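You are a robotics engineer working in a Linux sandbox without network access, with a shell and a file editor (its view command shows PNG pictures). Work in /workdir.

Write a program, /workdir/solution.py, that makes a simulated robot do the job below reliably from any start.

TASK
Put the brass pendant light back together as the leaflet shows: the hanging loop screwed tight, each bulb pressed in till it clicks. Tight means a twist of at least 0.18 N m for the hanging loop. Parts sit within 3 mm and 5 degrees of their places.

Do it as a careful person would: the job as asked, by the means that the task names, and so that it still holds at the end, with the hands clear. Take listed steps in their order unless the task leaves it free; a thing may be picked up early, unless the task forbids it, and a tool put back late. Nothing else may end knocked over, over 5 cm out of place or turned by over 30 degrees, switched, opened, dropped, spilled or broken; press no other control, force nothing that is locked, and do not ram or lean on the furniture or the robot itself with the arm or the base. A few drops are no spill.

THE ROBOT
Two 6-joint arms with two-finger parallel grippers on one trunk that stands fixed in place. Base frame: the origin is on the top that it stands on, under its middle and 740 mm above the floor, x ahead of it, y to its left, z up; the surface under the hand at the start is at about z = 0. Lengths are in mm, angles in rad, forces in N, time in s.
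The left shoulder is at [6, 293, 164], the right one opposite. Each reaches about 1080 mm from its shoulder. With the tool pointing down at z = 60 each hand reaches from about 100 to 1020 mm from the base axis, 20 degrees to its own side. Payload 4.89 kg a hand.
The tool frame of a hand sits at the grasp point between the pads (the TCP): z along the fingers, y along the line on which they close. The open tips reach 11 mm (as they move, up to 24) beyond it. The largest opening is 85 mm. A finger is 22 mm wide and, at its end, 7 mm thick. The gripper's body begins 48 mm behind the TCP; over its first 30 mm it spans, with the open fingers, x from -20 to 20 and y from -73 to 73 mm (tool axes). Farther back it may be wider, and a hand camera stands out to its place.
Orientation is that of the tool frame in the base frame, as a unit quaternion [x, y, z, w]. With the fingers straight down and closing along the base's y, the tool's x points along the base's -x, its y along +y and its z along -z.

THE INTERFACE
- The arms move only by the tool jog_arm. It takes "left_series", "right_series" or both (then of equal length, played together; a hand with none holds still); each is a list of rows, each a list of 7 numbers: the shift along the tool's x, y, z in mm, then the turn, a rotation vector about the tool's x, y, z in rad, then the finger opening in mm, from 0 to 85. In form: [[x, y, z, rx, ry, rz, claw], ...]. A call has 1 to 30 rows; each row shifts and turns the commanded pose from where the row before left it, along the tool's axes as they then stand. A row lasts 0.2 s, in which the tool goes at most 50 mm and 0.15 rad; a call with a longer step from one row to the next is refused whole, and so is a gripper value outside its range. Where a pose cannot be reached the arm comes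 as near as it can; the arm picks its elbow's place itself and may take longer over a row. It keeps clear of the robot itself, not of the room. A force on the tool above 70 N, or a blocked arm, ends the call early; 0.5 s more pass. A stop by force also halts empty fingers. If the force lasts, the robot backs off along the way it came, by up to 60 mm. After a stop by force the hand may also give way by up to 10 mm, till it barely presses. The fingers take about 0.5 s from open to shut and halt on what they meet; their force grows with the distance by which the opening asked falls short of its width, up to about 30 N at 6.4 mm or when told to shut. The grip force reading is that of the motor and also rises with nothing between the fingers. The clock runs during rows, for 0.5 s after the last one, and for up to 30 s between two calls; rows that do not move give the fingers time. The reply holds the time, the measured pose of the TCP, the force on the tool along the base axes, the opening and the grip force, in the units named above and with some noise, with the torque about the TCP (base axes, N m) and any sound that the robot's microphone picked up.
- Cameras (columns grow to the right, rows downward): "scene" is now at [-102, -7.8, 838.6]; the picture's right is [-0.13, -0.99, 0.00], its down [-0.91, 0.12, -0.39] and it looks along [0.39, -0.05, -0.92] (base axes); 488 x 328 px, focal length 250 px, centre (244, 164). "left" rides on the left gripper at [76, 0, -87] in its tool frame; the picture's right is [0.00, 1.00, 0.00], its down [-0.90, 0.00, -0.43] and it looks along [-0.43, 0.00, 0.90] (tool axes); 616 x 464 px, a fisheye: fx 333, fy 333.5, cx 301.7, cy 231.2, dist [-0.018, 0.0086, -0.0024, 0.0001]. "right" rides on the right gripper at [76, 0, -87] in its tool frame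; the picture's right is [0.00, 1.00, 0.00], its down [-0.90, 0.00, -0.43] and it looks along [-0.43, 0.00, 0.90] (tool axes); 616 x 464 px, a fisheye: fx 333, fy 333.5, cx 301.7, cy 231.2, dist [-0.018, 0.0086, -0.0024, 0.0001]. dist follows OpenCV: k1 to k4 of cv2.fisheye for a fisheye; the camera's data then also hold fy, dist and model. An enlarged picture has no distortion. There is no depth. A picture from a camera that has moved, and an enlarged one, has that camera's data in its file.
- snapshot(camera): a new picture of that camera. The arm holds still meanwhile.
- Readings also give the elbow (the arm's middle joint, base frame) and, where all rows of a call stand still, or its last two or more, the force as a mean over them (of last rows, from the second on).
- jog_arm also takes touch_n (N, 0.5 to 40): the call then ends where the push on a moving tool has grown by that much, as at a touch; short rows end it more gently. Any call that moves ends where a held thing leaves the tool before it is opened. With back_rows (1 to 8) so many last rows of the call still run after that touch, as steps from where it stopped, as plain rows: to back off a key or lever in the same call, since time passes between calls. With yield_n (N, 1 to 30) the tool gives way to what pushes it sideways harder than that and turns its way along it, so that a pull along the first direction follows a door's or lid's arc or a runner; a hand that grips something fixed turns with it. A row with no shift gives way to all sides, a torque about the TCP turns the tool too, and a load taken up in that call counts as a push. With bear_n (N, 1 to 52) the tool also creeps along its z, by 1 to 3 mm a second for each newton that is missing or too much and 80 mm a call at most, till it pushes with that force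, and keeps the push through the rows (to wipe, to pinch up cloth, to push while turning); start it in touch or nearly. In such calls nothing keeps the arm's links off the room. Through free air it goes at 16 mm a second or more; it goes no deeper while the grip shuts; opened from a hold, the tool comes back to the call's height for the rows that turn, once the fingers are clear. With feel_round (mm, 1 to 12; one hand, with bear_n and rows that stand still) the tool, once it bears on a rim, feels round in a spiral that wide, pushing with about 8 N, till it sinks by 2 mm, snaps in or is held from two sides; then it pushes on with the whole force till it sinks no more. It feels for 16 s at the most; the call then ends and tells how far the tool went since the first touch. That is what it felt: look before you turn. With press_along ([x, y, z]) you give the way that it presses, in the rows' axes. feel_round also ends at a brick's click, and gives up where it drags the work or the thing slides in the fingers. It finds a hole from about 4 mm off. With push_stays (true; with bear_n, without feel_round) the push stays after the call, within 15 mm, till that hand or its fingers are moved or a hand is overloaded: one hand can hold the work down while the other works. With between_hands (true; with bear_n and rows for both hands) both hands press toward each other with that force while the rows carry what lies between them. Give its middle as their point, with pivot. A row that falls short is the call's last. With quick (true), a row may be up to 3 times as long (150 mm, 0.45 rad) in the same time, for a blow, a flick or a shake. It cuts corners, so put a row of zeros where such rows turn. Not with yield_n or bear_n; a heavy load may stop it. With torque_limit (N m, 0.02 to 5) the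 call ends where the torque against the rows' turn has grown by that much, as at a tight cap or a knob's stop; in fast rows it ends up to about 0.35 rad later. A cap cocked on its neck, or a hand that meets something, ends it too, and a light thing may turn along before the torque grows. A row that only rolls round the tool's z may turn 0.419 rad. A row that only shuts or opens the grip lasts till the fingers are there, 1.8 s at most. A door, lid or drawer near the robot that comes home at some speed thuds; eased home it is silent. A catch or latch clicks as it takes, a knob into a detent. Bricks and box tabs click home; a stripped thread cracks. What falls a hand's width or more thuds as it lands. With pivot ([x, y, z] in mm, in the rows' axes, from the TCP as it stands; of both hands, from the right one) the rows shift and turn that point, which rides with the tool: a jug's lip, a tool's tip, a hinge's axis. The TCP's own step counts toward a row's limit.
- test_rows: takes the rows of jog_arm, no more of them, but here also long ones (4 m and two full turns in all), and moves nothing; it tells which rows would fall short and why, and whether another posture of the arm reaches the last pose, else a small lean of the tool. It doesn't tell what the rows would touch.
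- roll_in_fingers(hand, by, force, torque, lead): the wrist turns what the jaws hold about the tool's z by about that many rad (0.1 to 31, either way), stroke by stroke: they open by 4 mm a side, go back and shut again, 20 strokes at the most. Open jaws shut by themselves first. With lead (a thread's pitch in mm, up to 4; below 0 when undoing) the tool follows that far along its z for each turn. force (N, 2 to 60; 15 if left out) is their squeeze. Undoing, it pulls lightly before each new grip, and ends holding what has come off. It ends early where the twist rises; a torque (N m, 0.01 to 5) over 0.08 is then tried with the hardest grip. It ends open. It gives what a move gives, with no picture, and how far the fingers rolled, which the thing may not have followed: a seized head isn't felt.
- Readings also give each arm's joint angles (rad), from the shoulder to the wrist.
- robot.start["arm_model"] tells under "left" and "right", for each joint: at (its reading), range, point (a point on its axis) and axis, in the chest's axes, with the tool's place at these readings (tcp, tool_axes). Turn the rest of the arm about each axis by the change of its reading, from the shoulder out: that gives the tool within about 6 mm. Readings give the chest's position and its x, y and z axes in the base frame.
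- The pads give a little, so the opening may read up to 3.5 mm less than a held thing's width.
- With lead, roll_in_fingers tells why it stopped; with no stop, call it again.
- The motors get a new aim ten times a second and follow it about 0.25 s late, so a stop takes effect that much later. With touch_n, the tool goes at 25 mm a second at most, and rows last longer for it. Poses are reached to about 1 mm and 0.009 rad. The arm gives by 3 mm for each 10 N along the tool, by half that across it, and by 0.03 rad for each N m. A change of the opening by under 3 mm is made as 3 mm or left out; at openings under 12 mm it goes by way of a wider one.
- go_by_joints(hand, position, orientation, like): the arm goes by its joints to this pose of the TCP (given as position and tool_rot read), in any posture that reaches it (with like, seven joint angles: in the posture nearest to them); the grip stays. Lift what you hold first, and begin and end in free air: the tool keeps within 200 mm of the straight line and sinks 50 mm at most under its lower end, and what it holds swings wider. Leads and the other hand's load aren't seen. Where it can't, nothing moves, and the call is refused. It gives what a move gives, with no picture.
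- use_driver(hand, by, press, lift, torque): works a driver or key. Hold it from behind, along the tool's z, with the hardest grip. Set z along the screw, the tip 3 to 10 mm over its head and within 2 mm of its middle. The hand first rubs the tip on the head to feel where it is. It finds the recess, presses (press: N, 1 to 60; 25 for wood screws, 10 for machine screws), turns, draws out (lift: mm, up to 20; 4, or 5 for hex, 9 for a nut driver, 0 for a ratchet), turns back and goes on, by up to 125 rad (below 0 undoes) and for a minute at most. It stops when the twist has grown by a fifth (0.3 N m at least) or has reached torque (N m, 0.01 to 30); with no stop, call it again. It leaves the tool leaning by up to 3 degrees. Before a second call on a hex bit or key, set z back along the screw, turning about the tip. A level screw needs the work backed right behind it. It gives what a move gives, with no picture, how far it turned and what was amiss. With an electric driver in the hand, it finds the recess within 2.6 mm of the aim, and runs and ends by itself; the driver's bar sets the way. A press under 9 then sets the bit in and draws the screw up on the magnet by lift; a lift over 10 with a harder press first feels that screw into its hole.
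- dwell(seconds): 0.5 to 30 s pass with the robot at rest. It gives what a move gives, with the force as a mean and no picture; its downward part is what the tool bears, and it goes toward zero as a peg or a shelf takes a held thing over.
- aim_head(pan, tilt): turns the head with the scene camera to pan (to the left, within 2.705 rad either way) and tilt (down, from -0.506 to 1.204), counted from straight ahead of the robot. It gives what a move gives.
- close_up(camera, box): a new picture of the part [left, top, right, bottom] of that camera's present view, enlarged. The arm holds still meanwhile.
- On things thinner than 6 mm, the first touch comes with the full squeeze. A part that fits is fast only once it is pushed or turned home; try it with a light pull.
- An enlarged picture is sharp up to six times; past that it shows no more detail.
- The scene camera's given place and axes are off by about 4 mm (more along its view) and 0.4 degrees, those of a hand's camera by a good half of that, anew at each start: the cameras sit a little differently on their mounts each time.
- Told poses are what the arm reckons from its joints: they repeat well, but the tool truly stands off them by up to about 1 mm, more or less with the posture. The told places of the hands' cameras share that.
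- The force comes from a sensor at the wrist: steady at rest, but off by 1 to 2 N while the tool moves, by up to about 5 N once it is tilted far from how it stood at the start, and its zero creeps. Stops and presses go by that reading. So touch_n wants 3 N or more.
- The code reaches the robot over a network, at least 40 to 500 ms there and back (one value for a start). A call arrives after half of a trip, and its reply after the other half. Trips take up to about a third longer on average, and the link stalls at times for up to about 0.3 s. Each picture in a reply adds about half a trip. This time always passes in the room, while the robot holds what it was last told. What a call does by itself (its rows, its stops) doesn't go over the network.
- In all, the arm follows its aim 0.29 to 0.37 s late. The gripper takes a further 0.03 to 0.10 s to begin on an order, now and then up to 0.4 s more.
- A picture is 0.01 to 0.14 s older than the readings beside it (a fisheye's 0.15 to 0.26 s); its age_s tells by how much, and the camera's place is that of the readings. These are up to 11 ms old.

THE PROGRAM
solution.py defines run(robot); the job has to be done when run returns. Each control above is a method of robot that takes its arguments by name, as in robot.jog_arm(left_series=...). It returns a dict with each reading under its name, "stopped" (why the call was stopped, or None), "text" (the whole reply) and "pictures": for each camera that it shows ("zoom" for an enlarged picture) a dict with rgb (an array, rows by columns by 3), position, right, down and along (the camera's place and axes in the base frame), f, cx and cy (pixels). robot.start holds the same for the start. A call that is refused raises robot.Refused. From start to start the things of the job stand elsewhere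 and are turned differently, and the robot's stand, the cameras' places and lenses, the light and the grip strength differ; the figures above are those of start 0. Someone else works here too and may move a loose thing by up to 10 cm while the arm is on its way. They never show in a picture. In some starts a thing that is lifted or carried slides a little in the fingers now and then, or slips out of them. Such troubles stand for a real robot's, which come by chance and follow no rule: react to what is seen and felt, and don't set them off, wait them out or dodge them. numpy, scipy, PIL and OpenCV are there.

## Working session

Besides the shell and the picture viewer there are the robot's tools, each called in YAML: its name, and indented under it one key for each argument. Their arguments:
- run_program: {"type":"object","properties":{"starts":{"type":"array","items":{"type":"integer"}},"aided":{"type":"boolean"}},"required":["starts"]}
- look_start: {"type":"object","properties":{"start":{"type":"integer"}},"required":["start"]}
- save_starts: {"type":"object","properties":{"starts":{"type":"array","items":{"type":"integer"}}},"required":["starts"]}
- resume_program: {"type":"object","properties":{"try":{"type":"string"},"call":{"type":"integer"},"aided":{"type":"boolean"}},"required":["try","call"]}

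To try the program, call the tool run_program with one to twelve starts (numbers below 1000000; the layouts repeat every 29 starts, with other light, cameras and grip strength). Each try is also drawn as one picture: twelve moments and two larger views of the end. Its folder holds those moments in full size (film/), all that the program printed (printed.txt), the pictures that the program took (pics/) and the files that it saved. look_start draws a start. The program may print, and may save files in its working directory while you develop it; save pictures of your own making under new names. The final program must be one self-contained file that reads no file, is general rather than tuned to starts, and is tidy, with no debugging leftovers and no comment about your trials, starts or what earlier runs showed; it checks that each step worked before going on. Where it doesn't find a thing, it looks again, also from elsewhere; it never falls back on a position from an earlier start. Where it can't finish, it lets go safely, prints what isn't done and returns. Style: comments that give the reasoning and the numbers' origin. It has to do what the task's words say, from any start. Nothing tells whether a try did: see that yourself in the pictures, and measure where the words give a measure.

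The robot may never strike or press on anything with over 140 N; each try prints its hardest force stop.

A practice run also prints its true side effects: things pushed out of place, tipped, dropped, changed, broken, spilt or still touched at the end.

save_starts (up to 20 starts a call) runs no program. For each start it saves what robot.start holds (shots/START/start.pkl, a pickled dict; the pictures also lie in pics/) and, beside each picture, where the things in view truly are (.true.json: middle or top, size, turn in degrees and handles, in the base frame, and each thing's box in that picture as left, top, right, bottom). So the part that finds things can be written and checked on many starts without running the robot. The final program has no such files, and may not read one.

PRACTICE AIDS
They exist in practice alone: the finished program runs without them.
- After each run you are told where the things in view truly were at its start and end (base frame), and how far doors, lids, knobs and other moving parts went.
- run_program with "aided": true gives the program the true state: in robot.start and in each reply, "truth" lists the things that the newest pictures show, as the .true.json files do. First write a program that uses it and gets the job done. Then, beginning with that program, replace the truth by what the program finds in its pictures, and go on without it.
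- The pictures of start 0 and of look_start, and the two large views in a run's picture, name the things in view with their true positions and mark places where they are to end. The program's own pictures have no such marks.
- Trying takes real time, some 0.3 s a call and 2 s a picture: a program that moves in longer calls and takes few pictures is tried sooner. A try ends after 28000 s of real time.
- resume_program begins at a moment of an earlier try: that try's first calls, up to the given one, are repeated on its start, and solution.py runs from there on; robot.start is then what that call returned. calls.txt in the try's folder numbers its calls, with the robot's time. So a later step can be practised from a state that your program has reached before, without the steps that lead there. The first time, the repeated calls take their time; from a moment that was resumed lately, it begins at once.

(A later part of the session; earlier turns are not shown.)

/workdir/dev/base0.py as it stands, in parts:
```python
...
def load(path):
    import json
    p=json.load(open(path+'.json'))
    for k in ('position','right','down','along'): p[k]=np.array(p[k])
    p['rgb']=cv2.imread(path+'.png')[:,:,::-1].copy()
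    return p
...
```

```bash
cd /workdir; cat src/c_kin.py src/d_arm.py
```

```text
# ----------------------------------------------------------------------------------------------
# The arms. Link lengths and joint ranges are those of robot.start["arm_model"]; its third joint
# is fixed and left out. Link thicknesses and the gripper's shape were measured in pictures.
# ----------------------------------------------------------------------------------------------

SIDE = {"left": 1, "right": -1}
OTHER = {"left": "right", "right": "left"}
SHOULDER = {hand: vec(60, 420 * side, 164) for hand, side in SIDE.items()}
UPPER_ARM, FOREARM, WRIST_OFFSET, WRIST_LINK, HAND_LENGTH = 425.0, 392.0, 134.0, 100.0, 242.0
# The ranges less a little. The elbow and the middle wrist joint also stay off their stretched
# positions, where a small step of the tool needs a large one of the joints.
JOINT_LOW = vec(-2.92, -1.60, 0.30, -1.10, 0.30, -3.00)
JOINT_HIGH = vec(2.92, 1.90, 2.82, 4.70, 2.84, 3.00)


def arm_chain(hand, joints):
    """For rows of joint angles: the TCP, the tool's axes and the links as (end, end, radius)."""
    side, q = SIDE[hand], np.atleast_2d(joints).T[..., None]
    ahead = np.cos(q[0]) * vec(1, 0, 0) - side * np.sin(q[0]) * vec(0, 1, 0)
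    across = -side * np.cross(UP, ahead)

    def ray(angle):
        return np.sin(angle) * ahead + np.cos(angle) * UP

    shoulder = SHOULDER[hand] + 0 * ahead
    elbow = shoulder + UPPER_ARM * ray(q[1])
    first = elbow + FOREARM * ray(q[1] + q[2]) + 7 * across
    second = first + (WRIST_OFFSET - 7) * across
    pitch = q[1] + q[2] - q[3] + np.pi / 2
    link = ray(pitch)
    third = second + WRIST_LINK * link
    z = ray(pitch + np.pi / 2) * np.sin(q[4]) + across * np.cos(q[4])
    x = -link * np.cos(q[5]) + side * np.cross(z, link) * np.sin(q[5])
    links = [(shoulder - 130 * UP, shoulder + 10 * UP, 64), (shoulder + 38 * across, shoulder + 152 * across, 61),
             (shoulder + 138 * across, elbow + 138 * across, 52), (elbow + 10 * across, elbow + 150 * across, 60),
             (elbow + 7 * across, first, 42), (first - 20 * across, second, 41),
             (second - 15 * link, third, 41), (third - 15 * z, third + 110 * z, 40)]
    return third + HAND_LENGTH * z, np.stack([x, np.cross(z, x), z], -1), links


def tool_pose(hand, joints):
    position, axes, _ = arm_chain(hand, joints)
    return position[0], axes[0]


def solve_joints(hand, positions, axes):
    """Joint angles for rows of tool poses, elbow up as at the start; NaN where there are none."""
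    side, positions = SIDE[hand], np.atleast_2d(positions)
    axes = np.broadcast_to(axes, (len(positions), 3, 3))
    x, z = axes[..., 0], axes[..., 2]
    wrist = positions - HAND_LENGTH * z - SHOULDER[hand]
    with np.errstate(invalid="ignore"):
        bearing = np.arctan2(wrist[:, 1], wrist[:, 0]) + side * np.arcsin(WRIST_OFFSET / norm(wrist[:, :2]))
        ahead = np.stack([np.cos(bearing), np.sin(bearing), 0 * bearing], 1)
        across = -side * np.cross(UP, ahead)
        bend = np.arccos(np.clip((z * across).sum(1), -1, 1))
        pitch = np.arctan2(-z[:, 2], (z * ahead).sum(1))
        link = np.sin(pitch)[:, None] * ahead + np.cos(pitch)[:, None] * UP
        wrist = wrist - WRIST_LINK * link
        out, up = (wrist * ahead).sum(1), wrist[:, 2]
        elbow = np.arccos((out ** 2 + up ** 2 - UPPER_ARM ** 2 - FOREARM ** 2) / (2 * UPPER_ARM * FOREARM))
        lift = np.arctan2(out, up) - np.arctan2(FOREARM * np.sin(elbow), UPPER_ARM + FOREARM * np.cos(elbow))
        roll = np.arctan2(side * (np.cross(link, x) * z).sum(1), -(link * x).sum(1))
        joints = np.stack([-side * bearing, lift, elbow, lift + elbow - pitch + np.pi / 2, bend, roll], 1)
        middle = (JOINT_LOW + JOINT_HIGH) / 2
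        joints = (joints - middle + np.pi) % (2 * np.pi) - np.pi + middle
        joints[~((joints >= JOINT_LOW) & (joints <= JOINT_HIGH)).all(1)] = np.nan
    return joints


def fingertip(opening):
    """How far the tips reach past the TCP: they swing on 57 mm links, 11 mm when open, 24 when shut."""
    return np.sqrt(57.15 ** 2 - (opening / 2 - 5.1) ** 2) - 32.8


def hand_balls(opening):
    """The gripper with its camera as balls (x, y, z, radius) in the tool's axes."""
    half, tip = opening / 2, fingertip(opening)
    finger = [(x, half + 3.4, tip - z, 3.5) for x in (-7.7, -2.6, 2.6, 7.7) for z in np.linspace(3.5, 38, 7)]
    finger += [(x, half + 9.6, tip - z, 3.8) for x in (-4, 4) for z in np.linspace(10, 40, 6)]
    joint, knuckle = vec(half + 7, tip - 44), vec(half + 25, tip - 50)
    for start, end, reach in ((joint, knuckle, 7), (joint, vec(12, -77), 12),
                              (knuckle, vec(55 + 0.13 * opening, -62 - 0.27 * opening), 10)):
        finger += [(x, *point, 8) for x in (-reach, 0, reach) for point in np.linspace(start, end, 4)]
    body = [(0, y, -63, 15) for y in (-14, 0, 14)] + [(0, y, -85, 20) for y in (-44, -22, 0, 22, 44)]
    body += [(*(27 * heading(a))[:2], -113, 13) for a in np.arange(8) * np.pi / 4]
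    body += [(-42, 0, -95, 19), (-42, 0, -110, 19), (52, 0, -116, 9), (82, 0, -99, 24)]
    return np.vstack([finger, np.array(finger) * vec(1, -1, 1, 1), body])


# ----------------------------------------------------------------------------------------------
# What the arms must keep clear of
# ----------------------------------------------------------------------------------------------

ROBOT_MARGIN = 22.0  # kept from the other arm; the robot itself refuses poses at about 15 mm
SELF_MARGIN = 30.0   # kept from the own base and upper arm; the robot refuses poses at 10 to 35 mm
LINK_MARGIN = 10.0   # the links are known less well than the hand, so they keep this much more
MAST = [(vec(0, 0, 100), vec(-180, 0, 850), 24), (vec(-150, 0, 850), vec(-110, 0, 850), 70)] \
    + [(vec(-115, y, 95), vec(60, y, 95), 14) for y in (-19, 0, 19)]
MAST_FOOT = (0, 0, 53, 0, 90)
ROOM_REACH = 780.0   # shelves and other benches begin some 850 mm to either side of the lamp


def to_capsules(points, capsules):
    """Distance from each point to the nearest of the capsules (end, end, radius)."""
    nearest = np.full(points.shape[:-1], np.inf)
    for start, end, radius in capsules:
        if np.ndim(start) > 1:  # a link that moves along with the rows of points
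            start, end = start[:, None], end[:, None]
        along, offset = end - start, points - start
        share = np.clip((offset * along).sum(-1) / np.maximum((along * along).sum(-1), 1e-9), 0, 1)
        nearest = np.minimum(nearest, norm(offset - share[..., None] * along) - radius)
    return nearest


def to_cylinders(points, cylinders):
    """Distance from each point to the nearest of the upright cylinders (x, y, radius, foot, top)."""
    x, y, radius, foot, top = np.array(cylinders, np.float32).T
    points = points.astype(np.float32)
    side = np.hypot(points[:, :1] - x, points[:, 1:2] - y) - radius
    end = np.maximum(foot - points[:, 2:], points[:, 2:] - top)
    return (np.hypot(np.maximum(side, 0), np.maximum(end, 0)) + np.minimum(np.maximum(side, end), 0)).min(1)


def to_box(points, centre, yaw, half, top):
    """Distance from each point to a box that stands on the table."""
    local = (points - centre) @ turn(yaw * UP)
    over = np.concatenate([abs(local[:, :2]) - half, local[:, 2:] - top], 1)
    return norm(np.maximum(over, 0)) + np.minimum(over.max(1), 0)


class Obstacles:
    """The room as one arm meets it, with the other arm at rest."""

    def __init__(self, hand, other_joints, lamp, leaflet, parts):
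        self.hand, self.lamp, self.leaflet = hand, lamp, leaflet
        self.cylinders, self.capsules = [MAST_FOOT], []
        self.cylinders += [(*SHOULDER[h][:2], 77, 0, 35) for h in SIDE]
        position, axes, links = arm_chain(OTHER[hand], other_joints)
        self.other_arm = [(start[0], end[0], radius) for start, end, radius in links]
        self.other_arm += [(position[0] + axes[0] @ vec(*start), position[0] + axes[0] @ vec(*end), radius)
                           for start, end, radius in (((0, -50, -5), (0, 50, -5), 30), ((0, -55, -60), (0, 55, -60), 35),
                                                      ((-40, 0, -100), (82, 0, -100), 26))]
        if lamp:
            self.cylinders += [(*lamp.centre[:2], 29, 0, HUB_TOP), (*lamp.centre[:2], ROD_RADIUS, 0, ROD_TOP)]
            for peg in range(3):
                x, y, _ = lamp.peg(peg)
                self.cylinders += [(x, y, SOCKET_RADIUS, 45, SOCKET_TOP), (x, y, FLANGE_RADIUS, FLANGE_TOP - 4, FLANGE_TOP)]
                line = [lamp.centre + reach * lamp.arm_direction(peg) + height * UP for reach, height in ARM_LINE]
                self.capsules += [(start, end, 5) for start, end in zip(line, line[1:])]
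        for part in parts:
            self.add(part)

    def add(self, part):
        kind = part.kind
        heights = np.linspace(0, kind.height, int(kind.height / 24) + 2)
        for low, high in zip(heights, heights[1:]):
            radius = kind.radius_at(np.linspace(low, high, 6)).max()
            ends = part.origin + np.outer([low, high], part.axis)
            if part.standing:
                self.cylinders.append((*ends[0, :2], radius, *sorted(ends[:, 2])))
            else:
                trim = min(0.6 * radius, (high - low) / 2) * part.axis
                self.capsules.append((ends[0] + trim * (low == 0), ends[1] - trim * (high == kind.height), radius + 1))

    def to_things(self, points):
        """Distance from points to the things on the table and to the camera mast."""
        nearest = to_capsules(points, MAST)
        low = points[:, 2] < LEAFLET_TOP + 90
        near = points[low]
        found = np.minimum(to_cylinders(near, self.cylinders), to_capsules(near, self.capsules))
        if self.lamp:
            found = np.minimum(found, to_box(near, self.lamp.centre, self.lamp.yaw, PLATE_HALF, PLATE_TOP))
            found = np.minimum(found, to_box(near, self.lamp.centre + RACK_OFFSET, self.lamp.yaw, RACK_HALF + 4, RACK_TOP))
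        if self.leaflet:
            # A wedge: the sheet leans back from its lower edge to its top.
            edge, yaw = self.leaflet
            back, along, up = ((near - edge) @ turn(yaw * UP)).T
            sheet = (up * LEAFLET_DEPTH - back * LEAFLET_TOP) / np.hypot(LEAFLET_DEPTH, LEAFLET_TOP)
            found = np.minimum(found, np.max([sheet, -back, back - LEAFLET_DEPTH - 30, abs(along) - LEAFLET_HALF,
                                              up - LEAFLET_TOP], 0) - 3)
        nearest[low] = np.minimum(nearest[low], found)
        return nearest

    def clearance(self, joints, opening, load=None):
        """For rows of joint angles: the smallest gap to anything, less the margins; -99 without a pose.

        load: balls in the tool's axes for a part in the fingers. The table counts only when it
        would be touched, because the fingertips have to come within a millimetre or two of it.
        """
        joints = np.atleast_2d(joints)
        result = np.full(len(joints), -99.0)
        valid = ~np.isnan(joints).any(1)
        if not valid.any():
            return result
        position, axes, links = arm_chain(self.hand, joints[valid])
        balls = hand_balls(opening) if load is None else np.vstack([hand_balls(opening), load])
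        points, radii = [position[:, None] + np.einsum("nij,mj->nmi", axes, balls[:, :3])], [balls[:, 3]]
        for start, end, radius in links[:0:-1]:
            shares = np.linspace(0, 1, int(norm(end[0] - start[0]) / 36) + 2)[:, None]
            points.append(start[:, None] + shares * (end - start)[:, None])
            radii.append(np.full(len(shares), float(radius)))
        in_hand, in_wrist = len(balls), sum(len(r) for r in radii[:4])
        points, radii = np.concatenate(points, 1), np.concatenate(radii)
        padded = radii + LINK_MARGIN * (np.arange(len(radii)) >= in_hand)
        gap = (self.to_things(points.reshape(-1, 3)).reshape(points.shape[:2]) - padded).min(1)
        # Every fourth ball of the hand is enough against the robot, with its wide margins.
        few = np.r_[0:in_hand - 4:4, in_hand - 4:len(radii)] if load is not None else np.r_[0:in_hand - 20:4, in_hand - 20:len(radii)]
        few = np.union1d(few, np.flatnonzero(radii > 9))
        wrist, hand = few[few < in_wrist], few[few < in_hand]
        robot = np.min([(to_capsules(points[:, few], self.other_arm) - radii[few]).min(1) - ROBOT_MARGIN,
                        (to_capsules(points[:, wrist], links[:3]) - radii[wrist]).min(1) - SELF_MARGIN,
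                        (to_capsules(points[:, hand], links[3:5]) - radii[hand]).min(1) - ROBOT_MARGIN], 0)
        if self.lamp:
            robot = np.minimum(robot, ROOM_REACH - (abs(points[..., 1] - self.lamp.centre[1]) + radii).max(1))
        # Where the margins to the robot are kept, they shall not pass for a narrow gap.
        gap = np.minimum(gap, np.where(robot < 0, robot, robot + 12))
        floor = (points[..., 2] - padded - 5 * (radii > 12)).min(1)
        result[valid] = np.where(floor < 0.3, np.minimum(gap, floor - 1), gap)
        return result


# ----------------------------------------------------------------------------------------------
# Paths
# ----------------------------------------------------------------------------------------------

ROW_SHIFT, ROW_TURN = 48.0, 0.145  # just under the limits of a row


def rows_needed(hand, start, end):
    """How many rows a straight move in joint angles takes."""
    position, axes, _ = arm_chain(hand, np.linspace(start, end, 9))
    shifts = norm(np.diff(position, axis=0))
    turns = np.arccos(np.clip((np.einsum("nij,nij->n", axes[1:], axes[:-1]) - 1) / 2, -1, 1))
    return max(1, int(np.ceil(8.3 * max(shifts.max() / ROW_SHIFT, turns.max() / ROW_TURN))))


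def shifted(hand, joints, shifts):
    """Joint angles for the same tool axes at each of the shifts from the pose of `joints`."""
    position, axes = tool_pose(hand, joints)
    found = solve_joints(hand, position + np.atleast_2d(shifts), axes)
    with np.errstate(invalid="ignore"):
        found[abs(found - joints).max(1) > 1.5] = np.nan  # a joint would have to go the other way round
    return found


def find_path(obstacles, start, goal, opening, load=None):
    """Corner points, in joint angles, of a free path; None if none is found.

    The hand goes straight if it can, else it rises at both ends, no more than it must;
    failing that it goes by way of one more point, drawn at random.
    """
    hand = obstacles.hand
    at_ends = obstacles.clearance([start, goal], opening, load)
    ends = np.array([tool_pose(hand, start)[0], tool_pose(hand, goal)[0]])

    def free(first, second):
        joints = np.linspace(first, second, 3 * rows_needed(hand, first, second) + 1)
        for some in (joints[2::5], joints):
            if len(some):
                # 15 mm all the way, but no more than an end has itself while the hand is near that end.
                away = norm(arm_chain(hand, some)[0][:, None] - ends)
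                if (obstacles.clearance(some, opening, load) < np.minimum(15, (at_ends - 1.5 + away / 6).min(1))).any():
                    return False
        return True

    def raised(joints, level):
        """The steps straight up to this level, as far as they are free."""
        rise = level - tool_pose(hand, joints)[0][2]
        steps = [joints]
        if rise > 5:
            for step in shifted(hand, joints, np.outer(np.linspace(0, rise, int(rise / 47) + 2)[1:], UP)):
                if np.isnan(step).any() or not free(steps[-1], step):
                    break
                steps.append(step)
        return steps

    if free(start, goal):
        return [start, goal]
    options = []
    for level in np.arange(ends[:, 2].min() + 45, max(ends[:, 2].max() + 60, 480), 45):
        options.append((raised(start, level), raised(goal, level)[::-1]))
        if free(options[-1][0][-1], options[-1][1][0]):
            return options[-1][0] + options[-1][1]
    random = np.random.default_rng(0)
    for spread in (0.3, 0.3, 0.6, 0.6, 1.0, 1.0):
        up, down = options[random.integers(len(options) // 2, len(options))]
        between = up[-1] + random.uniform(0, 1, (60, 6)) * (down[0] - up[-1]) + random.normal(0, spread, (60, 6))
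        between = np.clip(between, JOINT_LOW, JOINT_HIGH)
        between = between[obstacles.clearance(between, opening, load) > 15]
        for point in sorted(between, key=lambda q: rows_needed(hand, up[-1], q) + rows_needed(hand, q, down[0])):
            if free(up[-1], point) and free(point, down[0]):
                return up + [point] + down
    return None


class Arm:
    """One arm: turns poses into rows, and keeps track of the commanded pose that rows start from."""

    def __init__(self, robot, hand, readings):
        self.robot, self.hand, self.readings = robot, hand, readings
        self.position, self.axes = self.measured
        self.opening = float(np.clip(self.read("width"), 0, 85))

    def read(self, name):
        return np.array(self.readings[f"{self.hand}_{name}"], float)

    @property
    def measured(self):
        return self.read("position"), Rotation.from_quat(self.read("tool_rot")).as_matrix()

    @property
    def joints(self):
        return np.delete(self.read("joint angles"), 2)

    def line(self, position, axes=None, step=ROW_SHIFT, start=None):
        """Poses, one for each row, straight to this pose from `start` or the commanded pose."""
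        first, first_axes = start or (self.position, self.axes)
        rotation = np.zeros(3) if axes is None else turn_between(first_axes, axes)
        count = int(np.ceil(max(norm(position - first) / step, norm(rotation) / ROW_TURN, 1e-6)))
        return [(first + (position - first) * share, first_axes @ turn(rotation * share))
                for share in np.arange(1, count + 1) / count]

    def along(self, corners, goal):
        """Poses, one for each row, along a path in joint angles and on to the exact pose `goal`."""
        poses = [(self.position, self.axes)]
        for first, second in zip(corners, corners[1:]):
            position, axes, _ = arm_chain(self.hand, np.linspace(first, second, rows_needed(self.hand, first, second) + 1)[1:])
            poses += zip(position, axes)
        poses[-1] = goal
        return [pose for before, after in zip(poses, poses[1:]) for pose in self.line(*after, step=49.5, start=before)]

    def rows(self, poses, openings):
        before = [(self.position, self.axes)] + list(poses[:-1])
        return [[*map(float, axes.T @ (pose[0] - position)), *map(float, turn_between(axes, pose[1])), float(opening)]
                for (position, axes), pose, opening in zip(before, poses, openings)]

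    def can_reach(self, poses):
        """Asks the robot whether it would follow these poses (thinned out to the rows of one call)."""
        poses = [poses[i] for i in np.unique(np.linspace(0, len(poses) - 1, 30).round().astype(int))]
        try:
            reply = self.robot.test_rows(**{f"{self.hand}_series": self.rows(poses, [self.opening] * len(poses))})
        except self.robot.Refused:
            return False
        return "fall short" not in reply["text"]

    def play(self, poses, opening=None, **options):
        """Runs one row for each pose. Returns why the robot stopped early, or None.

        opening: one value for all rows or one for each. Raises Trouble if a pose was out of reach.
        """
        openings = np.broadcast_to(self.opening if opening is None else opening, len(poses))
        for first in range(0, len(poses), 30):
            some = slice(first, first + 30)
            reply = self.robot.jog_arm(**{f"{self.hand}_series": self.rows(poses[some], openings[some])}, **options)
            self.position, self.axes = poses[some][-1]
            self.opening = float(openings[some][-1])
            self.take(reply)
            if reply["stopped"]:
                return reply["stopped"]
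            if "out of reach" in reply["text"]:
                self.position, self.axes = self.measured
                raise Trouble(f"the {self.hand} hand cannot reach a pose")
        return None

    def take(self, reply):
        """Notes a reply's readings; after a stop the robot's commanded pose is the measured one."""
        self.readings.update(reply)
        if reply["stopped"]:
            self.position, self.axes = self.measured

    def glide(self, poses, opening=None):
        """A move through free air, where any stop is trouble."""
        stopped = self.play(poses, opening)
        if stopped:
            raise Trouble(f"the {self.hand} hand was stopped: {stopped}")
        # Rounded readings let the reckoned command drift. The arm itself rests within 0.5 mm and
        # 0.009 rad of the command, so only a part of the difference is taken over.
        position, axes = self.measured
        self.position = self.position + 0.5 * (position - self.position)
        self.axes = self.axes @ turn(0.15 * turn_between(self.axes, axes))

    def stay(self, rows=1):
        return [(self.position, self.axes)] * rows
```

```bash
cd /workdir; cat dev/base0.py dev/rect.py dev/mont.py dev/mk.sh dev/lib.py; cat /tmp/cal.py
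```

```text
import numpy as np, cv2, time, pickle
from scipy.spatial.transform import Rotation as Rot
np.set_printoptions(precision=2, suppress=True, linewidth=160)
A=lambda *v: np.array(v,float)
def unit(v): return v/np.linalg.norm(v)
def rotv(v): return Rot.from_rotvec(v).as_matrix()
def tool_rot(yaw=0., tilt=0.):
    """yaw 0: camera on the -x side. tilt>0: fingers point forward (away from the camera side)"""
    return rotv([0,0,yaw])@rotv([0,-tilt,0])@np.diag([-1.,1,-1])
CAM_P=A(76,0,-87); CAM_Z=unit(A(-0.4305,0,0.9026))
def look_pose(target, dist, yaw, pitch):
    """camera looks at target from dist; pitch = angle of view from vertical (forward +)"""
    R=tool_rot(yaw, pitch-0.445)
    c=np.array(target,float)-dist*(R@CAM_Z)
    return c-R@CAM_P, R
class Bot:
    def __init__(s, robot):
        s.robot=robot; s.r=robot.start; s.cmd={}; s.w={}
        for h in ('left','right'):
            s.cmd[h]=s.pose(h); s.w[h]=min(85,max(0,s.r[h+'_width']))
    def pose(s,h): return np.array(s.r[h+'_position'],float), Rot.from_quat(s.r[h+'_tool_rot']).as_matrix()
    def rows(s,h,p,R,step=45.,astep=0.14,w=None):
        p0,R0=s.cmd[h]; p=np.array(p,float)
        rv=Rot.from_matrix(R0.T@R).as_rotvec()
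        n=int(max(1,np.ceil(np.linalg.norm(p-p0)/step),np.ceil(np.linalg.norm(rv)/astep)))
        return [[*map(float,(R0@rotv(rv*i/n)).T@(p-p0)/n),*map(float,rv/n),float(s.w[h] if w is None else w)] for i in range(n)]
    def move(s,h,p,R=None,step=45.,astep=0.14,w=None,still=0,**kw):
        if R is None: R=s.cmd[h][1]
        if w is not None: s.w[h]=w
        rows=s.rows(h,p,R,step,astep)+[[0]*6+[float(s.w[h])]]*still
        for i in range(0,len(rows),30):
            s.r=s.robot.jog_arm(**{h+'_series':rows[i:i+30]},**kw)
            if s.r['stopped']: break
        s.cmd[h]=(np.array(p,float),R)
        pm,Rm=s.pose(h)
        e=np.linalg.norm(pm-p); ea=Rot.from_matrix(Rm.T@R).magnitude()
        print(f"t={s.r['time_s']} {h} to {np.array(p)} err {pm-p} {ea:.4f} F {s.r[h+'_contact_force']} w {s.r[h+'_width']} stop {s.r['stopped']} pics {list(s.r.get('pictures',{}))}")
        if s.r['stopped'] or e>3 or ea>0.03:
            print('   ',s.r['text'].replace('\n',' | '))
            s.cmd[h]=(pm,Rm)
        return s.r
def project(pic,P):
    P=np.atleast_2d(P)-pic['position']
    x,y,z=P@pic['right'],P@pic['down'],P@pic['along']
    if pic.get('model')=='fisheye':
        r=np.hypot(x,y); th=np.arctan2(r,z); k=pic['dist']
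        td=th*(1+k[0]*th**2+k[1]*th**4+k[2]*th**6+k[3]*th**8)
        sc=td/np.maximum(r,1e-9)
        return np.stack([pic['f']*x*sc+pic['cx'],pic['fy']*y*sc+pic['cy']],-1)
    return np.stack([pic['f']*x/z+pic['cx'],pic['f']*y/z+pic['cy']],-1)
def unproject(pic,uv):
    uv=np.atleast_2d(uv).astype(float)
    x=(uv[:,0]-pic['cx'])/pic['f']; y=(uv[:,1]-pic['cy'])/pic.get('fy',pic['f'])
    if pic.get('model')=='fisheye':
        td=np.hypot(x,y); th=td.copy(); k=pic['dist']
        for _ in range(6): th=td/(1+k[0]*th**2+k[1]*th**4+k[2]*th**6+k[3]*th**8)
        sc=np.sin(th)/np.maximum(td,1e-9); d=np.stack([x*sc,y*sc,np.cos(th)],-1)
    else: d=np.stack([x,y,np.ones_like(x)],-1)
    d=d@np.array([pic['right'],pic['down'],pic['along']])
    return d/np.linalg.norm(d,axis=1,keepdims=True)
def onplane(pic,uv,z):
    d=unproject(pic,uv); return pic['position']+d*((z-pic['position'][2])/d[:,2])[:,None]
def load(path):
    import json
    p=json.load(open(path+'.json'))
    for k in ('position','right','down','along'): p[k]=np.array(p[k])
    p['rgb']=cv2.imread(path+'.png')[:,:,::-1].copy()
    return p
SIDE={'left':1,'right':-1}
QLO=A(-2.96706,-1.65806,0.03491,-1.15192,-2.96706,-3.05433); QHI=A(2.96706,1.95477,2.86234,4.76475,2.96706,3.05433)
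Z=A(0,0,1)
def fk(h,q):
    s=SIDE[h]; ps=-s*q[0]; e=A(np.cos(ps),np.sin(ps),0); n=A(-np.sin(ps),np.cos(ps),0)
    d=lambda a: np.sin(a)*e+np.cos(a)*Z
    B=A(60,420*s,164); el=B-s*7*n+425*d(q[1]); w1=el+392*d(q[1]+q[2]); w2=w1-s*127*n
    ph=q[1]+q[2]-q[3]+np.pi/2; a=d(ph); b=d(ph+np.pi/2); w3=w2+100*a
    z=b*np.sin(q[4])-s*n*np.cos(q[4]); x=rotv(-s*z*q[5])@(-a)
    return w3+242*z, np.stack([x,np.cross(z,x),z],1), dict(el=el,w1=w1,w2=w2,w3=w3)
def ik(h,p,R,flip=1):
    s=SIDE[h]; z=R[:,2]; d=p-242*z-A(60,420*s,164); rho=np.hypot(*d[:2])
    if rho<134: return None
    ps=np.arctan2(d[1],d[0])+s*np.arcsin(134/rho); e=A(np.cos(ps),np.sin(ps),0); n=A(-np.sin(ps),np.cos(ps),0)
    q6=flip*np.arccos(np.clip(-s*z@n,-1,1)); ph=np.arctan2(-z[2]*flip,flip*z@e); a=np.sin(ph)*e+np.cos(ph)*Z
    w=d-100*a; r,hh=w@e,w[2]; c=(r*r+hh*hh-425**2-392**2)/(2*425*392)
    if abs(c)>1: return None
    q4=np.arccos(c); q2=np.arctan2(r,hh)-np.arctan2(392*np.sin(q4),425+392*c)
    q5=(q2+q4-ph+np.pi/2+1.336)%(2*np.pi)-1.336
    q7=np.arctan2(np.cross(-a,R[:,0])@(-s*z),-a@R[:,0])
    return A((-s*ps+np.pi)%(2*np.pi)-np.pi,q2,q4,q5,q6,q7)
def cam_pose(c,target,up=Z,flipped=True):
    """tool pose with camera at c looking at target; flipped: camera below the tool, picture upside down"""
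    al=unit(np.array(target,float)-c); dn=unit(up-al*(up@al))*(1 if flipped else -1); rt=np.cross(dn,al)
    Rc=np.stack([A(0,1,0),A(-0.9026,0,-0.4305),CAM_Z],1)
    R=np.stack([rt,dn,al],1)@np.linalg.inv(Rc); R=Rot.from_matrix(R).as_matrix()
    return c-R@CAM_P,R
def zoom_at(robot,h,pose,P,half):
    p,R=pose
    pic=dict(position=p+R@CAM_P,right=R[:,1],down=R@A(-0.9026,0,-0.4305),along=R@CAM_Z,f=333,fy=333.5,cx=301.7,cy=231.2,model='fisheye',dist=[-0.018,0.0086,-0.0024,0.0001])
    u,v=project(pic,np.array(P,float))[0]
    return robot.close_up(camera=h,box=[int(max(0,u-half)),int(max(0,v-half)),int(min(616,u+half)),int(min(464,v+half))])
def jmove(b,h,p,R,w=None):
    q0=np.delete(b.r[h+'_joint angles'],2); q1=ik(h,np.array(p,float),R)
    if q1 is None or (q1<QLO).any() or (q1>QHI).any(): print('NO IK',p,q1); return False
    if w is not None: b.w[h]=w
    n=1
    while True:
        ps=[b.cmd[h]]+[fk(h,q0+(q1-q0)*i/n)[:2] for i in range(1,n)]+[(np.array(p,float),R)]
        rows=[[*map(float,a[1].T@(c[0]-a[0])),*map(float,Rot.from_matrix(a[1].T@c[1]).as_rotvec()),float(b.w[h])] for a,c in zip(ps,ps[1:])]
        if max(np.linalg.norm(r[:3]) for r in rows)<48 and max(np.linalg.norm(r[3:6]) for r in rows)<.145: break
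        n+=1
    for i in range(0,len(rows),30):
        b.r=b.robot.jog_arm(**{h+'_series':rows[i:i+30]})
        if b.r['stopped']: break
    pm,Rm=b.pose(h); e=np.linalg.norm(pm-p); b.cmd[h]=(np.array(p,float),R)
    print(f"t={b.r['time_s']} {h} J to {np.array(p)} q {q1} err {pm-p} {Rot.from_matrix(Rm.T@R).magnitude():.4f} stop {b.r['stopped']}")
    if e>3 or b.r['stopped']:
        print('  ',[l for l in b.r['text'].split('\n') if 'reach' in l or 'row' in l]); b.cmd[h]=(pm,Rm); return False
    return True
def tipz(w): return -33+np.sqrt(57.15**2-(w/2-5.1)**2)
from base0 import *
def rect(pic,O,U,V,ur,vr,sc=3,grid=10,gain=1.,lab=2):
    us=np.arange(ur[0],ur[1],1/sc); vs=np.arange(vr[1],vr[0],-1/sc)
    uu,vv=np.meshgrid(us,vs)
    P=np.array(O,float)+uu[...,None]*np.array(U,float)+vv[...,None]*np.array(V,float)
    m=project(pic,P.reshape(-1,3)).reshape(*uu.shape,2).astype(np.float32)
    im=cv2.remap(pic['rgb'][:,:,::-1],m[...,0],m[...,1],cv2.INTER_CUBIC)
    im=np.clip(im*float(gain),0,255).astype(np.uint8); o=im.copy()
    for u in range(int(np.ceil(ur[0]/grid))*grid,int(ur[1]),grid):
        x=int(round((u-ur[0])*sc)); cv2.line(o,(x,0),(x,o.shape[0]),(0,255,255) if u%(grid*lab)==0 else (0,140,140))
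    for v in range(int(np.ceil(vr[0]/grid))*grid,int(vr[1]),grid):
        y=int(round((vr[1]-v)*sc)); cv2.line(o,(0,y),(o.shape[1],y),(0,255,255) if v%(grid*lab)==0 else (0,140,140))
    o=cv2.addWeighted(o,.3,im,.7,0)
    for u in range(int(np.ceil(ur[0]/grid/lab))*grid*lab,int(ur[1]),grid*lab): cv2.putText(o,str(u),(int((u-ur[0])*sc)-8,12),0,.4,(0,255,0))
    for v in range(int(np.ceil(vr[0]/grid/lab))*grid*lab,int(vr[1]),grid*lab): cv2.putText(o,str(v),(0,int((vr[1]-v)*sc)+4),0,.4,(0,255,0))
    return o
import sys,cv2,numpy as np,glob
def mont(files,cols=2,out='/tmp/a.png',scale=1.,gain=1.):
    ims=[cv2.imread(f) if isinstance(f,str) else f for f in files]
    ims=[cv2.resize(i,None,fx=scale,fy=scale,interpolation=cv2.INTER_CUBIC if scale>1 else cv2.INTER_AREA) for i in ims]
    if gain!=1: ims=[np.clip(i*gain,0,255).astype(np.uint8) for i in ims]
    H=max(i.shape[0] for i in ims);W=max(i.shape[1] for i in ims)
    rows=(len(ims)+cols-1)//cols
    o=np.zeros((H*rows,W*cols,3),np.uint8)
    for k,i in enumerate(ims):
        y,x=k//cols*H,k%cols*W
        o[y:y+i.shape[0],x:x+i.shape[1]]=i
        if isinstance(files[k],str): cv2.putText(o,files[k].split('/')[-1][:-4],(x+3,y+14),0,.45,(0,255,255))
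    cv2.imwrite(out,o)
if __name__=='__main__':
    # mont.py run cols scale nums...
    d=sorted(glob.glob('/workdir/runs/*'))[-1] if sys.argv[1]=='-' else glob.glob(f'/workdir/runs/{int(sys.argv[1]):03d}_*')[0]
    fs=[]
    for n in sys.argv[4:]: fs+=sorted(glob.glob(f'{d}/pics/{int(n):03d}_*.png'))
    if not sys.argv[4:]: fs=sorted(glob.glob(f'{d}/pics/*.png'))[3:]
    mont(fs,int(sys.argv[2]),scale=float(sys.argv[3]))
#!/bin/bash
cd /workdir/dev; cat "$@" > /workdir/solution.py; date
import glob
for _f in sorted(glob.glob('/workdir/src/[a-x]_*.py')): exec(compile(open(_f).read(),_f,'exec'),globals())
np.set_printoptions(precision=2, suppress=True, linewidth=170)
import pickle, json, time
import sys; sys.path.insert(0,'/workdir/dev')
from rect import *; from mont import mont
from scipy.optimize import least_squares
from scipy.ndimage import gaussian_filter1d
RC=np.stack([A(0,1,0),A(-0.9028,0,-0.4300),A(-0.4300,0,0.9028)],1)
def sample(img,uv):
    sh=uv.shape[:-1]; m=uv.reshape(-1,sh[-1],2).astype(np.float32)
    from scipy.ndimage import map_coordinates
    return map_coordinates(img,[uv[...,1],uv[...,0]],order=1,mode='nearest')
def cam(pic,x):
    R=rotv(x[3:6])@RC
    return dict(pic,position=A(75.8,0,-87)+x[:3],right=R[:,0],down=R[:,1],along=R[:,2])
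def model(w,yi,yo,zr,zt):
    P=[];N=[];K=[]
    t=tipz(w)
    for s in (-1,1):
        for z in np.linspace(t-34,t-11,24):
            P+=[[11,s*(w/2+yi),z],[11,s*(w/2+yo),z]]; N+=[[0,-s,0],[0,s,0]]; K+=[0,1]
        for y in np.linspace(2.8,5.8,6):
            P+=[[11,s*(w/2+y),t+zr],[11,s*(w/2+y),t+zt]]; N+=[[0,0,-1],[0,0,1]]; K+=[2,3]
    return np.array(P,float),np.array(N,float),np.array(K)
def calib(pic,w,G,usetip=False):
    g=pic['rgb'].astype(float).mean(2)
    P,N,K=model(w,*G); x=np.zeros(7)
    def geo(x):
        c=cam(pic,x); uv=project(c,P); T=np.cross(N,[1,0,0]); t=project(c,P+.1*T)-uv; n=np.stack([t[:,1],-t[:,0]],1); n/=np.linalg.norm(n,axis=1,keepdims=True)
        n*=np.sign(((project(c,P+.1*N)-uv)*n).sum(1))[:,None]; return uv,n
    # coarse
    best=None
    m=K<3
    for dx in np.arange(-6,6.1,.75):
      for dy in np.arange(-6,6.1,.75):
        for dz in (-4,0,4):
            xx=np.r_[RC@A(dx,dy,dz),0,0,0,0]; uv,n=geo(xx)
            d=np.minimum(sample(g,uv-2*n)-sample(g,uv+2*n),60); sc=d[K<2].mean()+.5*d[K==2].mean()
            if best is None or sc>best[0]: best=(sc,xx)
    x=best[1]
    for L in (4,2.5,2):
        uv,n=geo(x); o=np.arange(-L-3,L+3.01,.25)
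        pr=sample(g,uv[:,None]+o[None,:,None]*n[:,None]); gr=-gaussian_filter1d(pr,4,axis=1,order=1)
        gr[K==3]=abs(gr[K==3])
        gr[:,abs(o)>L]=0
        i=gr.argmax(1); wt=np.maximum(gr-.5*gr.max(1,keepdims=True),0)*(abs(o[None]-o[i][:,None])<2); off=(wt*o).sum(1)/np.maximum(wt.sum(1),1e-9)
        tg=uv+off[:,None]*n
        def res(x,all=False):
            r=((project(cam(pic,x),P)-tg)*n).sum(1)+x[6]
            if all: return r
            return np.r_[r[m|usetip]/.4,x[:3]/2.5,x[3:6]/.003,x[6]/.3]
        x=least_squares(res,x,loss='soft_l1').x
    r=res(x,True)
    return x,[np.median(r[K==k]) for k in range(4)],r[K<2].std()
if __name__=='__main__':
  G=[1.2,6.9,-37.,-2.]
  X=[];Rr=[];T=[]
  for s in range(29):
    d=pickle.load(open(f'/workdir/shots/{s}/start.pkl','rb'))
    for h in SIDE:
        p=np.array(d[h+'_position']); R=Rot.from_quat(d[h+'_tool_rot']).as_matrix(); pic=d['pictures'][h]
        x,r,sd=calib(pic,d[h+'_width'],G); X.append(x); Rr.append(r); T.append(R.T@(pic['position']-p))
        if s<8: print(s,h,RC.T@x[:3],x[3:6]*1000,round(x[6],2),np.array(r),round(sd,2))
  X=np.array(X); print(X[:,:3].mean(0),(X[:,:3]@RC).mean(0),(X[:,:3]@RC).std(0),X[:,3:6].mean(0)*1000,X[:,3:6].std(0)*1000,X[:,6].mean(),X[:,6].std(),np.median(Rr,0),np.std(Rr,0))
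  T=np.array(T); print(T.mean(0),T.std(0),[np.corrcoef(T[:,i],X[:,i])[0,1] for i in range(3)])
```

View /workdir/start0/pics/000_scene.png

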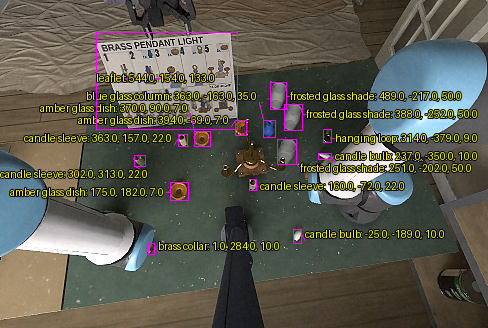

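```bash
cd /workdir; python3 -c "
import json
L=json.load(open('layouts.json'))
for k in (0,11):
    l=L[k] if isinstance(L,list) else L[str(k)]
    for t in l: print(t)
    print()
"; ls runs/*/pics | head -150; cat dev/e5.py
```

```text
{'name': 'amber glass dish', 'centre': [175.0, 182.0, 7.0], 'size': [58.0, 58.0, 14.0], 'yaw': -167.0, 'tilt': 0, 'foot_top_z': [0.0, 14.0], 'box': [571, -40, 618, 14]}
{'name': 'candle sleeve', 'centre': [363.0, 157.0, 22.0], 'size': [24.0, 24.0, 44.0], 'yaw': 113.0, 'tilt': 0, 'foot_top_z': [0.0, 45.0], 'box': [579, 57, 610, 87]}
{'name': 'frosted glass shade', 'centre': [388.0, -252.0, 50.0], 'size': [58.0, 58.0, 100.0], 'yaw': 69.0, 'tilt': 0, 'foot_top_z': [0.0, 100.0], 'box': [373, 7, 438, 62]}
{'name': 'amber glass dish', 'centre': [394.0, -69.0, 7.0], 'size': [58.0, 58.0, 14.0], 'yaw': -169.0, 'tilt': 0, 'foot_top_z': [0.0, 14.0], 'box': [477, 38, 520, 83]}
{'name': 'candle sleeve', 'centre': [160.0, -72.0, 22.0], 'size': [24.0, 24.0, 44.0], 'yaw': 37.0, 'tilt': 0, 'foot_top_z': [0.0, 45.0], 'box': [473, -88, 522, -47]}
{'name': 'frosted glass shade', 'centre': [489.0, -217.0, 50.0], 'size': [58.0, 58.0, 100.0], 'yaw': 60.0, 'tilt': 0, 'foot_top_z': [0.0, 100.0], 'box': [396, 86, 457, 135]}
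{'name': 'amber glass dish', 'centre': [370.0, 90.0, 7.0], 'size': [58.0, 58.0, 14.0], 'yaw': 93.0, 'tilt': 0, 'foot_top_z': [0.0, 14.0], 'box': [547, 43, 584, 89]}
{'name': 'candle sleeve', 'centre': [302.0, 313.0, 22.0], 'size': [24.0, 24.0, 44.0], 'yaw': 0.0, 'tilt': 0, 'foot_top_z': [0.0, 45.0], 'box': [620, 45, 651, 80]}
{'name': 'frosted glass shade', 'centre': [251.0, -202.0, 50.0], 'size': [58.0, 58.0, 100.0], 'yaw': 109.0, 'tilt': 0, 'foot_top_z': [0.0, 100.0], 'box': [395, -84, 482, -10]}
{'name': 'blue glass column', 'centre': [363.0, -163.0, 35.0], 'size': [42.0, 42.0, 70.0], 'yaw': -120.0, 'tilt': 0, 'foot_top_z': [0.0, 70.0], 'box': [434, 11, 480, 50]}
{'name': 'brass collar', 'centre': [1.0, 284.0, 10.0], 'size': [35.0, 35.0, 20.0], 'yaw': -93.0, 'tilt': 0, 'foot_top_z': [0.0, 20.0]}
{'name': 'candle bulb', 'centre': [210.0, -483.0, 10.0], 'size': [19.0, 19.0, 47.0], 'yaw': -15.0, 'tilt': 90, 'foot_top_z': [0.0, 19.0], 'box': [225, -80, 245, -53]}
{'name': 'candle bulb', 'centre': [237.0, -350.0, 10.0], 'size': [19.0, 19.0, 47.0], 'yaw': 65.0, 'tilt': 90, 'foot_top_z': [0.0, 19.0], 'box': [311, -64, 342, -48]}
{'name': 'candle bulb', 'centre': [-25.0, -189.0, 10.0], 'size': [19.0, 19.0, 47.0], 'yaw': 143.0, 'tilt': 90, 'foot_top_z': [0.0, 19.0]}
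{'name': 'hanging loop', 'centre': [314.0, -379.0, 9.0], 'size': [34.0, 26.0, 48.0], 'yaw': -99.0, 'tilt': 107, 'foot_top_z': [-11.0, 28.0], 'box': [295, -23, 319, 6]}
{'name': 'leaflet', 'centre': [544.0, 154.0, 133.0], 'size': [420.0, 193.0, 265.0], 'yaw': -91.0, 'tilt': 0, 'foot_top_z': [0.0, 265.0], 'box': [475, 87, 674, 258]}

{'name': 'amber glass dish', 'centre': [304.0, 42.0, 7.0], 'size': [58.0, 58.0, 14.0], 'yaw': -57.0, 'tilt': 0, 'foot_top_z': [0.0, 14.0], 'box': [466, -16, 513, 31]}
{'name': 'candle sleeve', 'centre': [454.0, -273.0, 22.0], 'size': [24.0, 24.0, 44.0], 'yaw': 76.0, 'tilt': 0, 'foot_top_z': [0.0, 45.0], 'box': [278, 70, 298, 88]}
{'name': 'frosted glass shade', 'centre': [529.0, -290.0, 50.0], 'size': [58.0, 58.0, 100.0], 'yaw': 14.0, 'tilt': 0, 'foot_top_z': [0.0, 100.0], 'box': [251, 112, 297, 161]}
{'name': 'amber glass dish', 'centre': [167.0, 53.0, 7.0], 'size': [58.0, 58.0, 14.0], 'yaw': -117.0, 'tilt': 0, 'foot_top_z': [0.0, 14.0], 'box': [464, -85, 518, -37]}
{'name': 'candle sleeve', 'centre': [338.0, 248.0, 22.0], 'size': [24.0, 24.0, 44.0], 'yaw': -133.0, 'tilt': 0, 'foot_top_z': [0.0, 45.0], 'box': [564, 38, 598, 71]}
{'name': 'frosted glass shade', 'centre': [336.0, -256.0, 50.0], 'size': [58.0, 58.0, 100.0], 'yaw': -21.0, 'tilt': 0, 'foot_top_z': [0.0, 100.0], 'box': [276, -34, 325, 19]}
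{'name': 'amber glass dish', 'centre': [182.0, 233.0, 7.0], 'size': [58.0, 58.0, 14.0], 'yaw': 157.0, 'tilt': 0, 'foot_top_z': [0.0, 14.0], 'box': [543, -49, 592, 4]}
{'name': 'candle sleeve', 'centre': [288.0, 149.0, 22.0], 'size': [24.0, 24.0, 44.0], 'yaw': -129.0, 'tilt': 0, 'foot_top_z': [0.0, 45.0], 'box': [525, -4, 564, 32]}
{'name': 'frosted glass shade', 'centre': [468.0, -426.0, 50.0], 'size': [58.0, 58.0, 100.0], 'yaw': 144.0, 'tilt': 0, 'foot_top_z': [0.0, 100.0], 'box': [142, 72, 206, 120]}
{'name': 'blue glass column', 'centre': [404.0, 74.0, 35.0], 'size': [42.0, 42.0, 70.0], 'yaw': 150.0, 'tilt': 0, 'foot_top_z': [0.0, 70.0], 'box': [490, 50, 537, 88]}
{'name': 'brass collar', 'centre': [420.0, 144.0, 10.0], 'size': [35.0, 35.0, 20.0], 'yaw': -44.0, 'tilt': 0, 'foot_top_z': [0.0, 20.0], 'box': [524, 72, 548, 100]}
{'name': 'candle bulb', 'centre': [449.0, -335.0, 10.0], 'size': [19.0, 19.0, 47.0], 'yaw': 51.0, 'tilt': 90, 'foot_top_z': [0.0, 19.0], 'box': [231, 65, 260, 90]}
{'name': 'candle bulb', 'centre': [221.0, -184.0, 10.0], 'size': [19.0, 19.0, 47.0], 'yaw': 49.0, 'tilt': 90, 'foot_top_z': [0.0, 19.0], 'box': [337, -74, 365, -52]}
{'name': 'candle bulb', 'centre': [351.0, -365.0, 10.0], 'size': [19.0, 19.0, 47.0], 'yaw': -5.0, 'tilt': 90, 'foot_top_z': [0.0, 19.0], 'box': [216, 0, 233, 31]}
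{'name': 'hanging loop', 'centre': [150.0, -179.0, 9.0], 'size': [34.0, 26.0, 48.0], 'yaw': -78.0, 'tilt': 107, 'foot_top_z': [-11.0, 28.0], 'box': [340, -108, 366, -83]}
{'name': 'leaflet', 'centre': [599.0, 170.0, 133.0], 'size': [420.0, 193.0, 265.0], 'yaw': -90.0, 'tilt': 0, 'foot_top_z': [0.0, 265.0], 'box': [420, 117, 673, 309]}

runs/003_start9/pics:
000_left.json
000_left.png
000_right.json
000_right.png
000_scene.json
000_scene.png
001_zoom.json
001_zoom.png
002_zoom.json
002_zoom.png
003_zoom.json
003_zoom.png
004_zoom.json
004_zoom.png
005_zoom.json
005_zoom.png
006_zoom.json
006_zoom.png
007_zoom.json
007_zoom.png
008_zoom.json
008_zoom.png

runs/004_start0/pics:
000_left.json
000_left.png
000_right.json
000_right.png
000_scene.json
000_scene.png
001_zoom.json
001_zoom.png
002_zoom.json
002_zoom.png
003_zoom.json
003_zoom.png
004_zoom.json
004_zoom.png
005_zoom.json
005_zoom.png
006_zoom.json
006_zoom.png
007_zoom.json
007_zoom.png
008_zoom.json
008_zoom.png

runs/005_start0/pics:
000_left.json
000_left.png
000_right.json
000_right.png
000_scene.json
000_scene.png
005_right.json
005_right.png
006_zoom.json
006_zoom.png
009_right.json
009_right.png
010_zoom.json
010_zoom.png
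012_right.json
012_right.png
013_zoom.json
013_zoom.png
014_scene.json
014_scene.png

runs/006_start11/pics:
000_left.json
000_left.png
000_right.json
000_right.png
000_scene.json
000_scene.png
002_scene.json
002_scene.png
004_scene.json
004_scene.png
006_scene.json
006_scene.png
008_scene.json
008_scene.png
010_scene.json
010_scene.png
013_left.json
013_left.png
015_zoom.json
015_zoom.png
017_left.json
017_left.png
018_zoom.json
018_zoom.png
021_zoom.json
021_zoom.png
022_right.json
022_right.png
024_zoom.json
024_zoom.png
025_right.json
025_right.png
027_zoom.json
027_zoom.png
028_right.json
028_right.png
031_zoom.json
031_zoom.png
032_right.json
032_right.png
036_left.json
036_left.png
037_left.json
037_left.png
041_right.json
041_right.png
044_right.json
044_right.png

runs/007_start11/pics:
000_left.json
000_left.png
000_right.json
000_right.png
000_scene.json
000_scene.png
007_right.json
007_right.png
008_zoom.json
008_zoom.png
013_right.json
013_right.png
014_zoom.json
014_zoom.png
017_zoom.json
017_zoom.png
019_zoom.json
019_zoom.png
022_zoom.json
022_zoom.png
032_right.json
032_right.png
033_zoom.json
033_zoom.png
038_right.json
038_right.png
039_zoom.json
039_zoom.png
042_zoom.json
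import re
def run(robot):
    b=Bot(robot); out=[]
    jmove(b,'left',[450,500,400],tool_rot(0))
    jmove(b,'right',[380,-300,330],tool_rot(0))
    rng=np.random.default_rng(0)
    h='right'
    def probe(p,R):
        z=R[:,2]; top=p-z*0+A(0,0,232)
        q0=np.delete(b.r[h+'_joint angles'],2); q1=ik(h,top,R)
        if q1 is None or (q1<QLO).any() or (q1>QHI).any(): return
        ps=[b.cmd[h]]+[fk(h,q0+(q1-q0)*i/6)[:2] for i in range(1,6)]+[(top-A(0,0,10*i),R) for i in range(24)]
        rows=[[*map(float,a[1].T@(c[0]-a[0])),*map(float,Rot.from_matrix(a[1].T@c[1]).as_rotvec()),85.] for a,c in zip(ps,ps[1:])]
        try: t=robot.test_rows(right_series=rows)['text']
        except robot.Refused as e: t='refused '+str(e)
        out.append((p,R,q1,t))
    for i in range(260):
        rho=rng.uniform(140,290); be=rng.uniform(-.6,1.2); p=A(60+rho*np.cos(be),-420+rho*np.sin(be),25)
        probe(p,tool_rot(rng.uniform(-3.14,3.14),0 if i<170 else rng.uniform(-.7,.7)))
    for i in range(130):
        rho=rng.uniform(70,170); be=rng.uniform(-1.9,1.); p=A(rho*np.cos(be),rho*np.sin(be),25)
        probe(p,tool_rot(rng.uniform(-3.14,3.14),0))
    pickle.dump(out,open('probe1.pkl','wb'))
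    print(len(out))
```

```bash
cd /workdir/dev; ls ../runs/007_start11/pics/*.png ../runs/008_start11/pics/*.png | xargs -n1 basename | tr '\n' ' '; python3 mont.py 7 4 0.75; cp /tmp/a.png /tmp/a7.png; python3 mont.py 6 4 0.75 13 15 17 18 21 22 24 25 27 28 31 32; cp /tmp/a.png /tmp/a6.png; cat e3.py
```

```text
000_left.png 000_right.png 000_scene.png 007_right.png 008_zoom.png 013_right.png 014_zoom.png 017_zoom.png 019_zoom.png 022_zoom.png 032_right.png 033_zoom.png 038_right.png 039_zoom.png 042_zoom.png 044_zoom.png 047_zoom.png 057_right.png 058_zoom.png 063_right.png 064_zoom.png 067_zoom.png 077_right.png 078_zoom.png 083_right.png 084_zoom.png 087_zoom.png 101_left.png 102_zoom.png 107_left.png 108_zoom.png 110_zoom.png 119_left.png 121_zoom.png 125_left.png 126_zoom.png 128_zoom.png 138_left.png 139_zoom.png 144_left.png 145_zoom.png 147_zoom.png 000_left.png 000_right.png 000_scene.png 005_left.png 006_zoom.png 007_zoom.png 008_zoom.png 009_zoom.png 010_zoom.png 012_zoom.png 013_zoom.png 017_left.png 018_zoom.png 019_zoom.png 022_left.png 023_zoom.png 025_left.png 026_zoom.png def run(robot):
    b=Bot(robot)
    jobs={'right':[('bulb',351,-365,1.5,19,np.radians(-5)),('loop',150,-179,1.5,26,np.radians(-78)),('shade',468,-426,50,58,0),('sleeve',454,-273,33,24,0)],
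          'left':[('dish',182,233,1.5,58,0),('column',404,74,55,24,0),('collar',420,144,3,35,1.2)]}
    for h in jobs:
        o='left' if h=='right' else 'right'; s=SIDE[h]
        jmove(b,h,[450,300*s,400],tool_rot(0))
        jmove(b,o,[450,-300*s,400],tool_rot(0))
        camp=cam_pose(A(400,-60*s,375),A(400,200*s,375)); jmove(b,o,*camp)
        for name,x,y,zt,d,yaw in jobs[h]:
            print('==',name)
            R=tool_rot(yaw)
            jmove(b,h,[x,y,330],R,w=min(85,d+22))
            z=zt+tipz(d)
            b.move(h,[x,y,z+95],R); robot.snapshot(camera=h); zoom_at(robot,h,b.pose(h),[x,y,zt],70)
            b.move(h,[x,y,z],R,step=25)
            b.move(h,[x,y,z],R,w=0 if name!='shade' else 45,still=3); print(b.r[h+'_width'],b.r[h+'_grasp_force'])
            b.move(h,[x,y,330],R,step=30)
            robot.snapshot(camera=h); robot.close_up(camera=h,box=[200,200,400,400])
            jmove(b,h,[400,200*s,400],tool_rot(1.571*s))
            zoom_at(robot,o,b.pose(o),[400,200*s,372 if name not in('shade','column') else 360],52 if name!='shade' else 85)
            if name in('bulb','loop'):
                jmove(b,h,[400,200*s,400],tool_rot(0)); zoom_at(robot,o,b.pose(o),[400,200*s,380],52)
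                jmove(b,h,[400,200*s,400],tool_rot(-1.571*s)); zoom_at(robot,o,b.pose(o),[400,200*s,380],52)
            jmove(b,h,[x,y,330],R)
            b.move(h,[x,y,z+10],R); b.move(h,[x,y,z],R,step=5); b.move(h,[x,y,z],R,w=min(85,d+22),still=2); b.move(h,[x,y,330],R)
```

View /tmp/a7.png

```text
read_image /tmp/a7.png failed: ret.returncode=1, ret.stderr=b'convert: the picture is 1848x4620 pixels; each side may be at most 4096\n'
```

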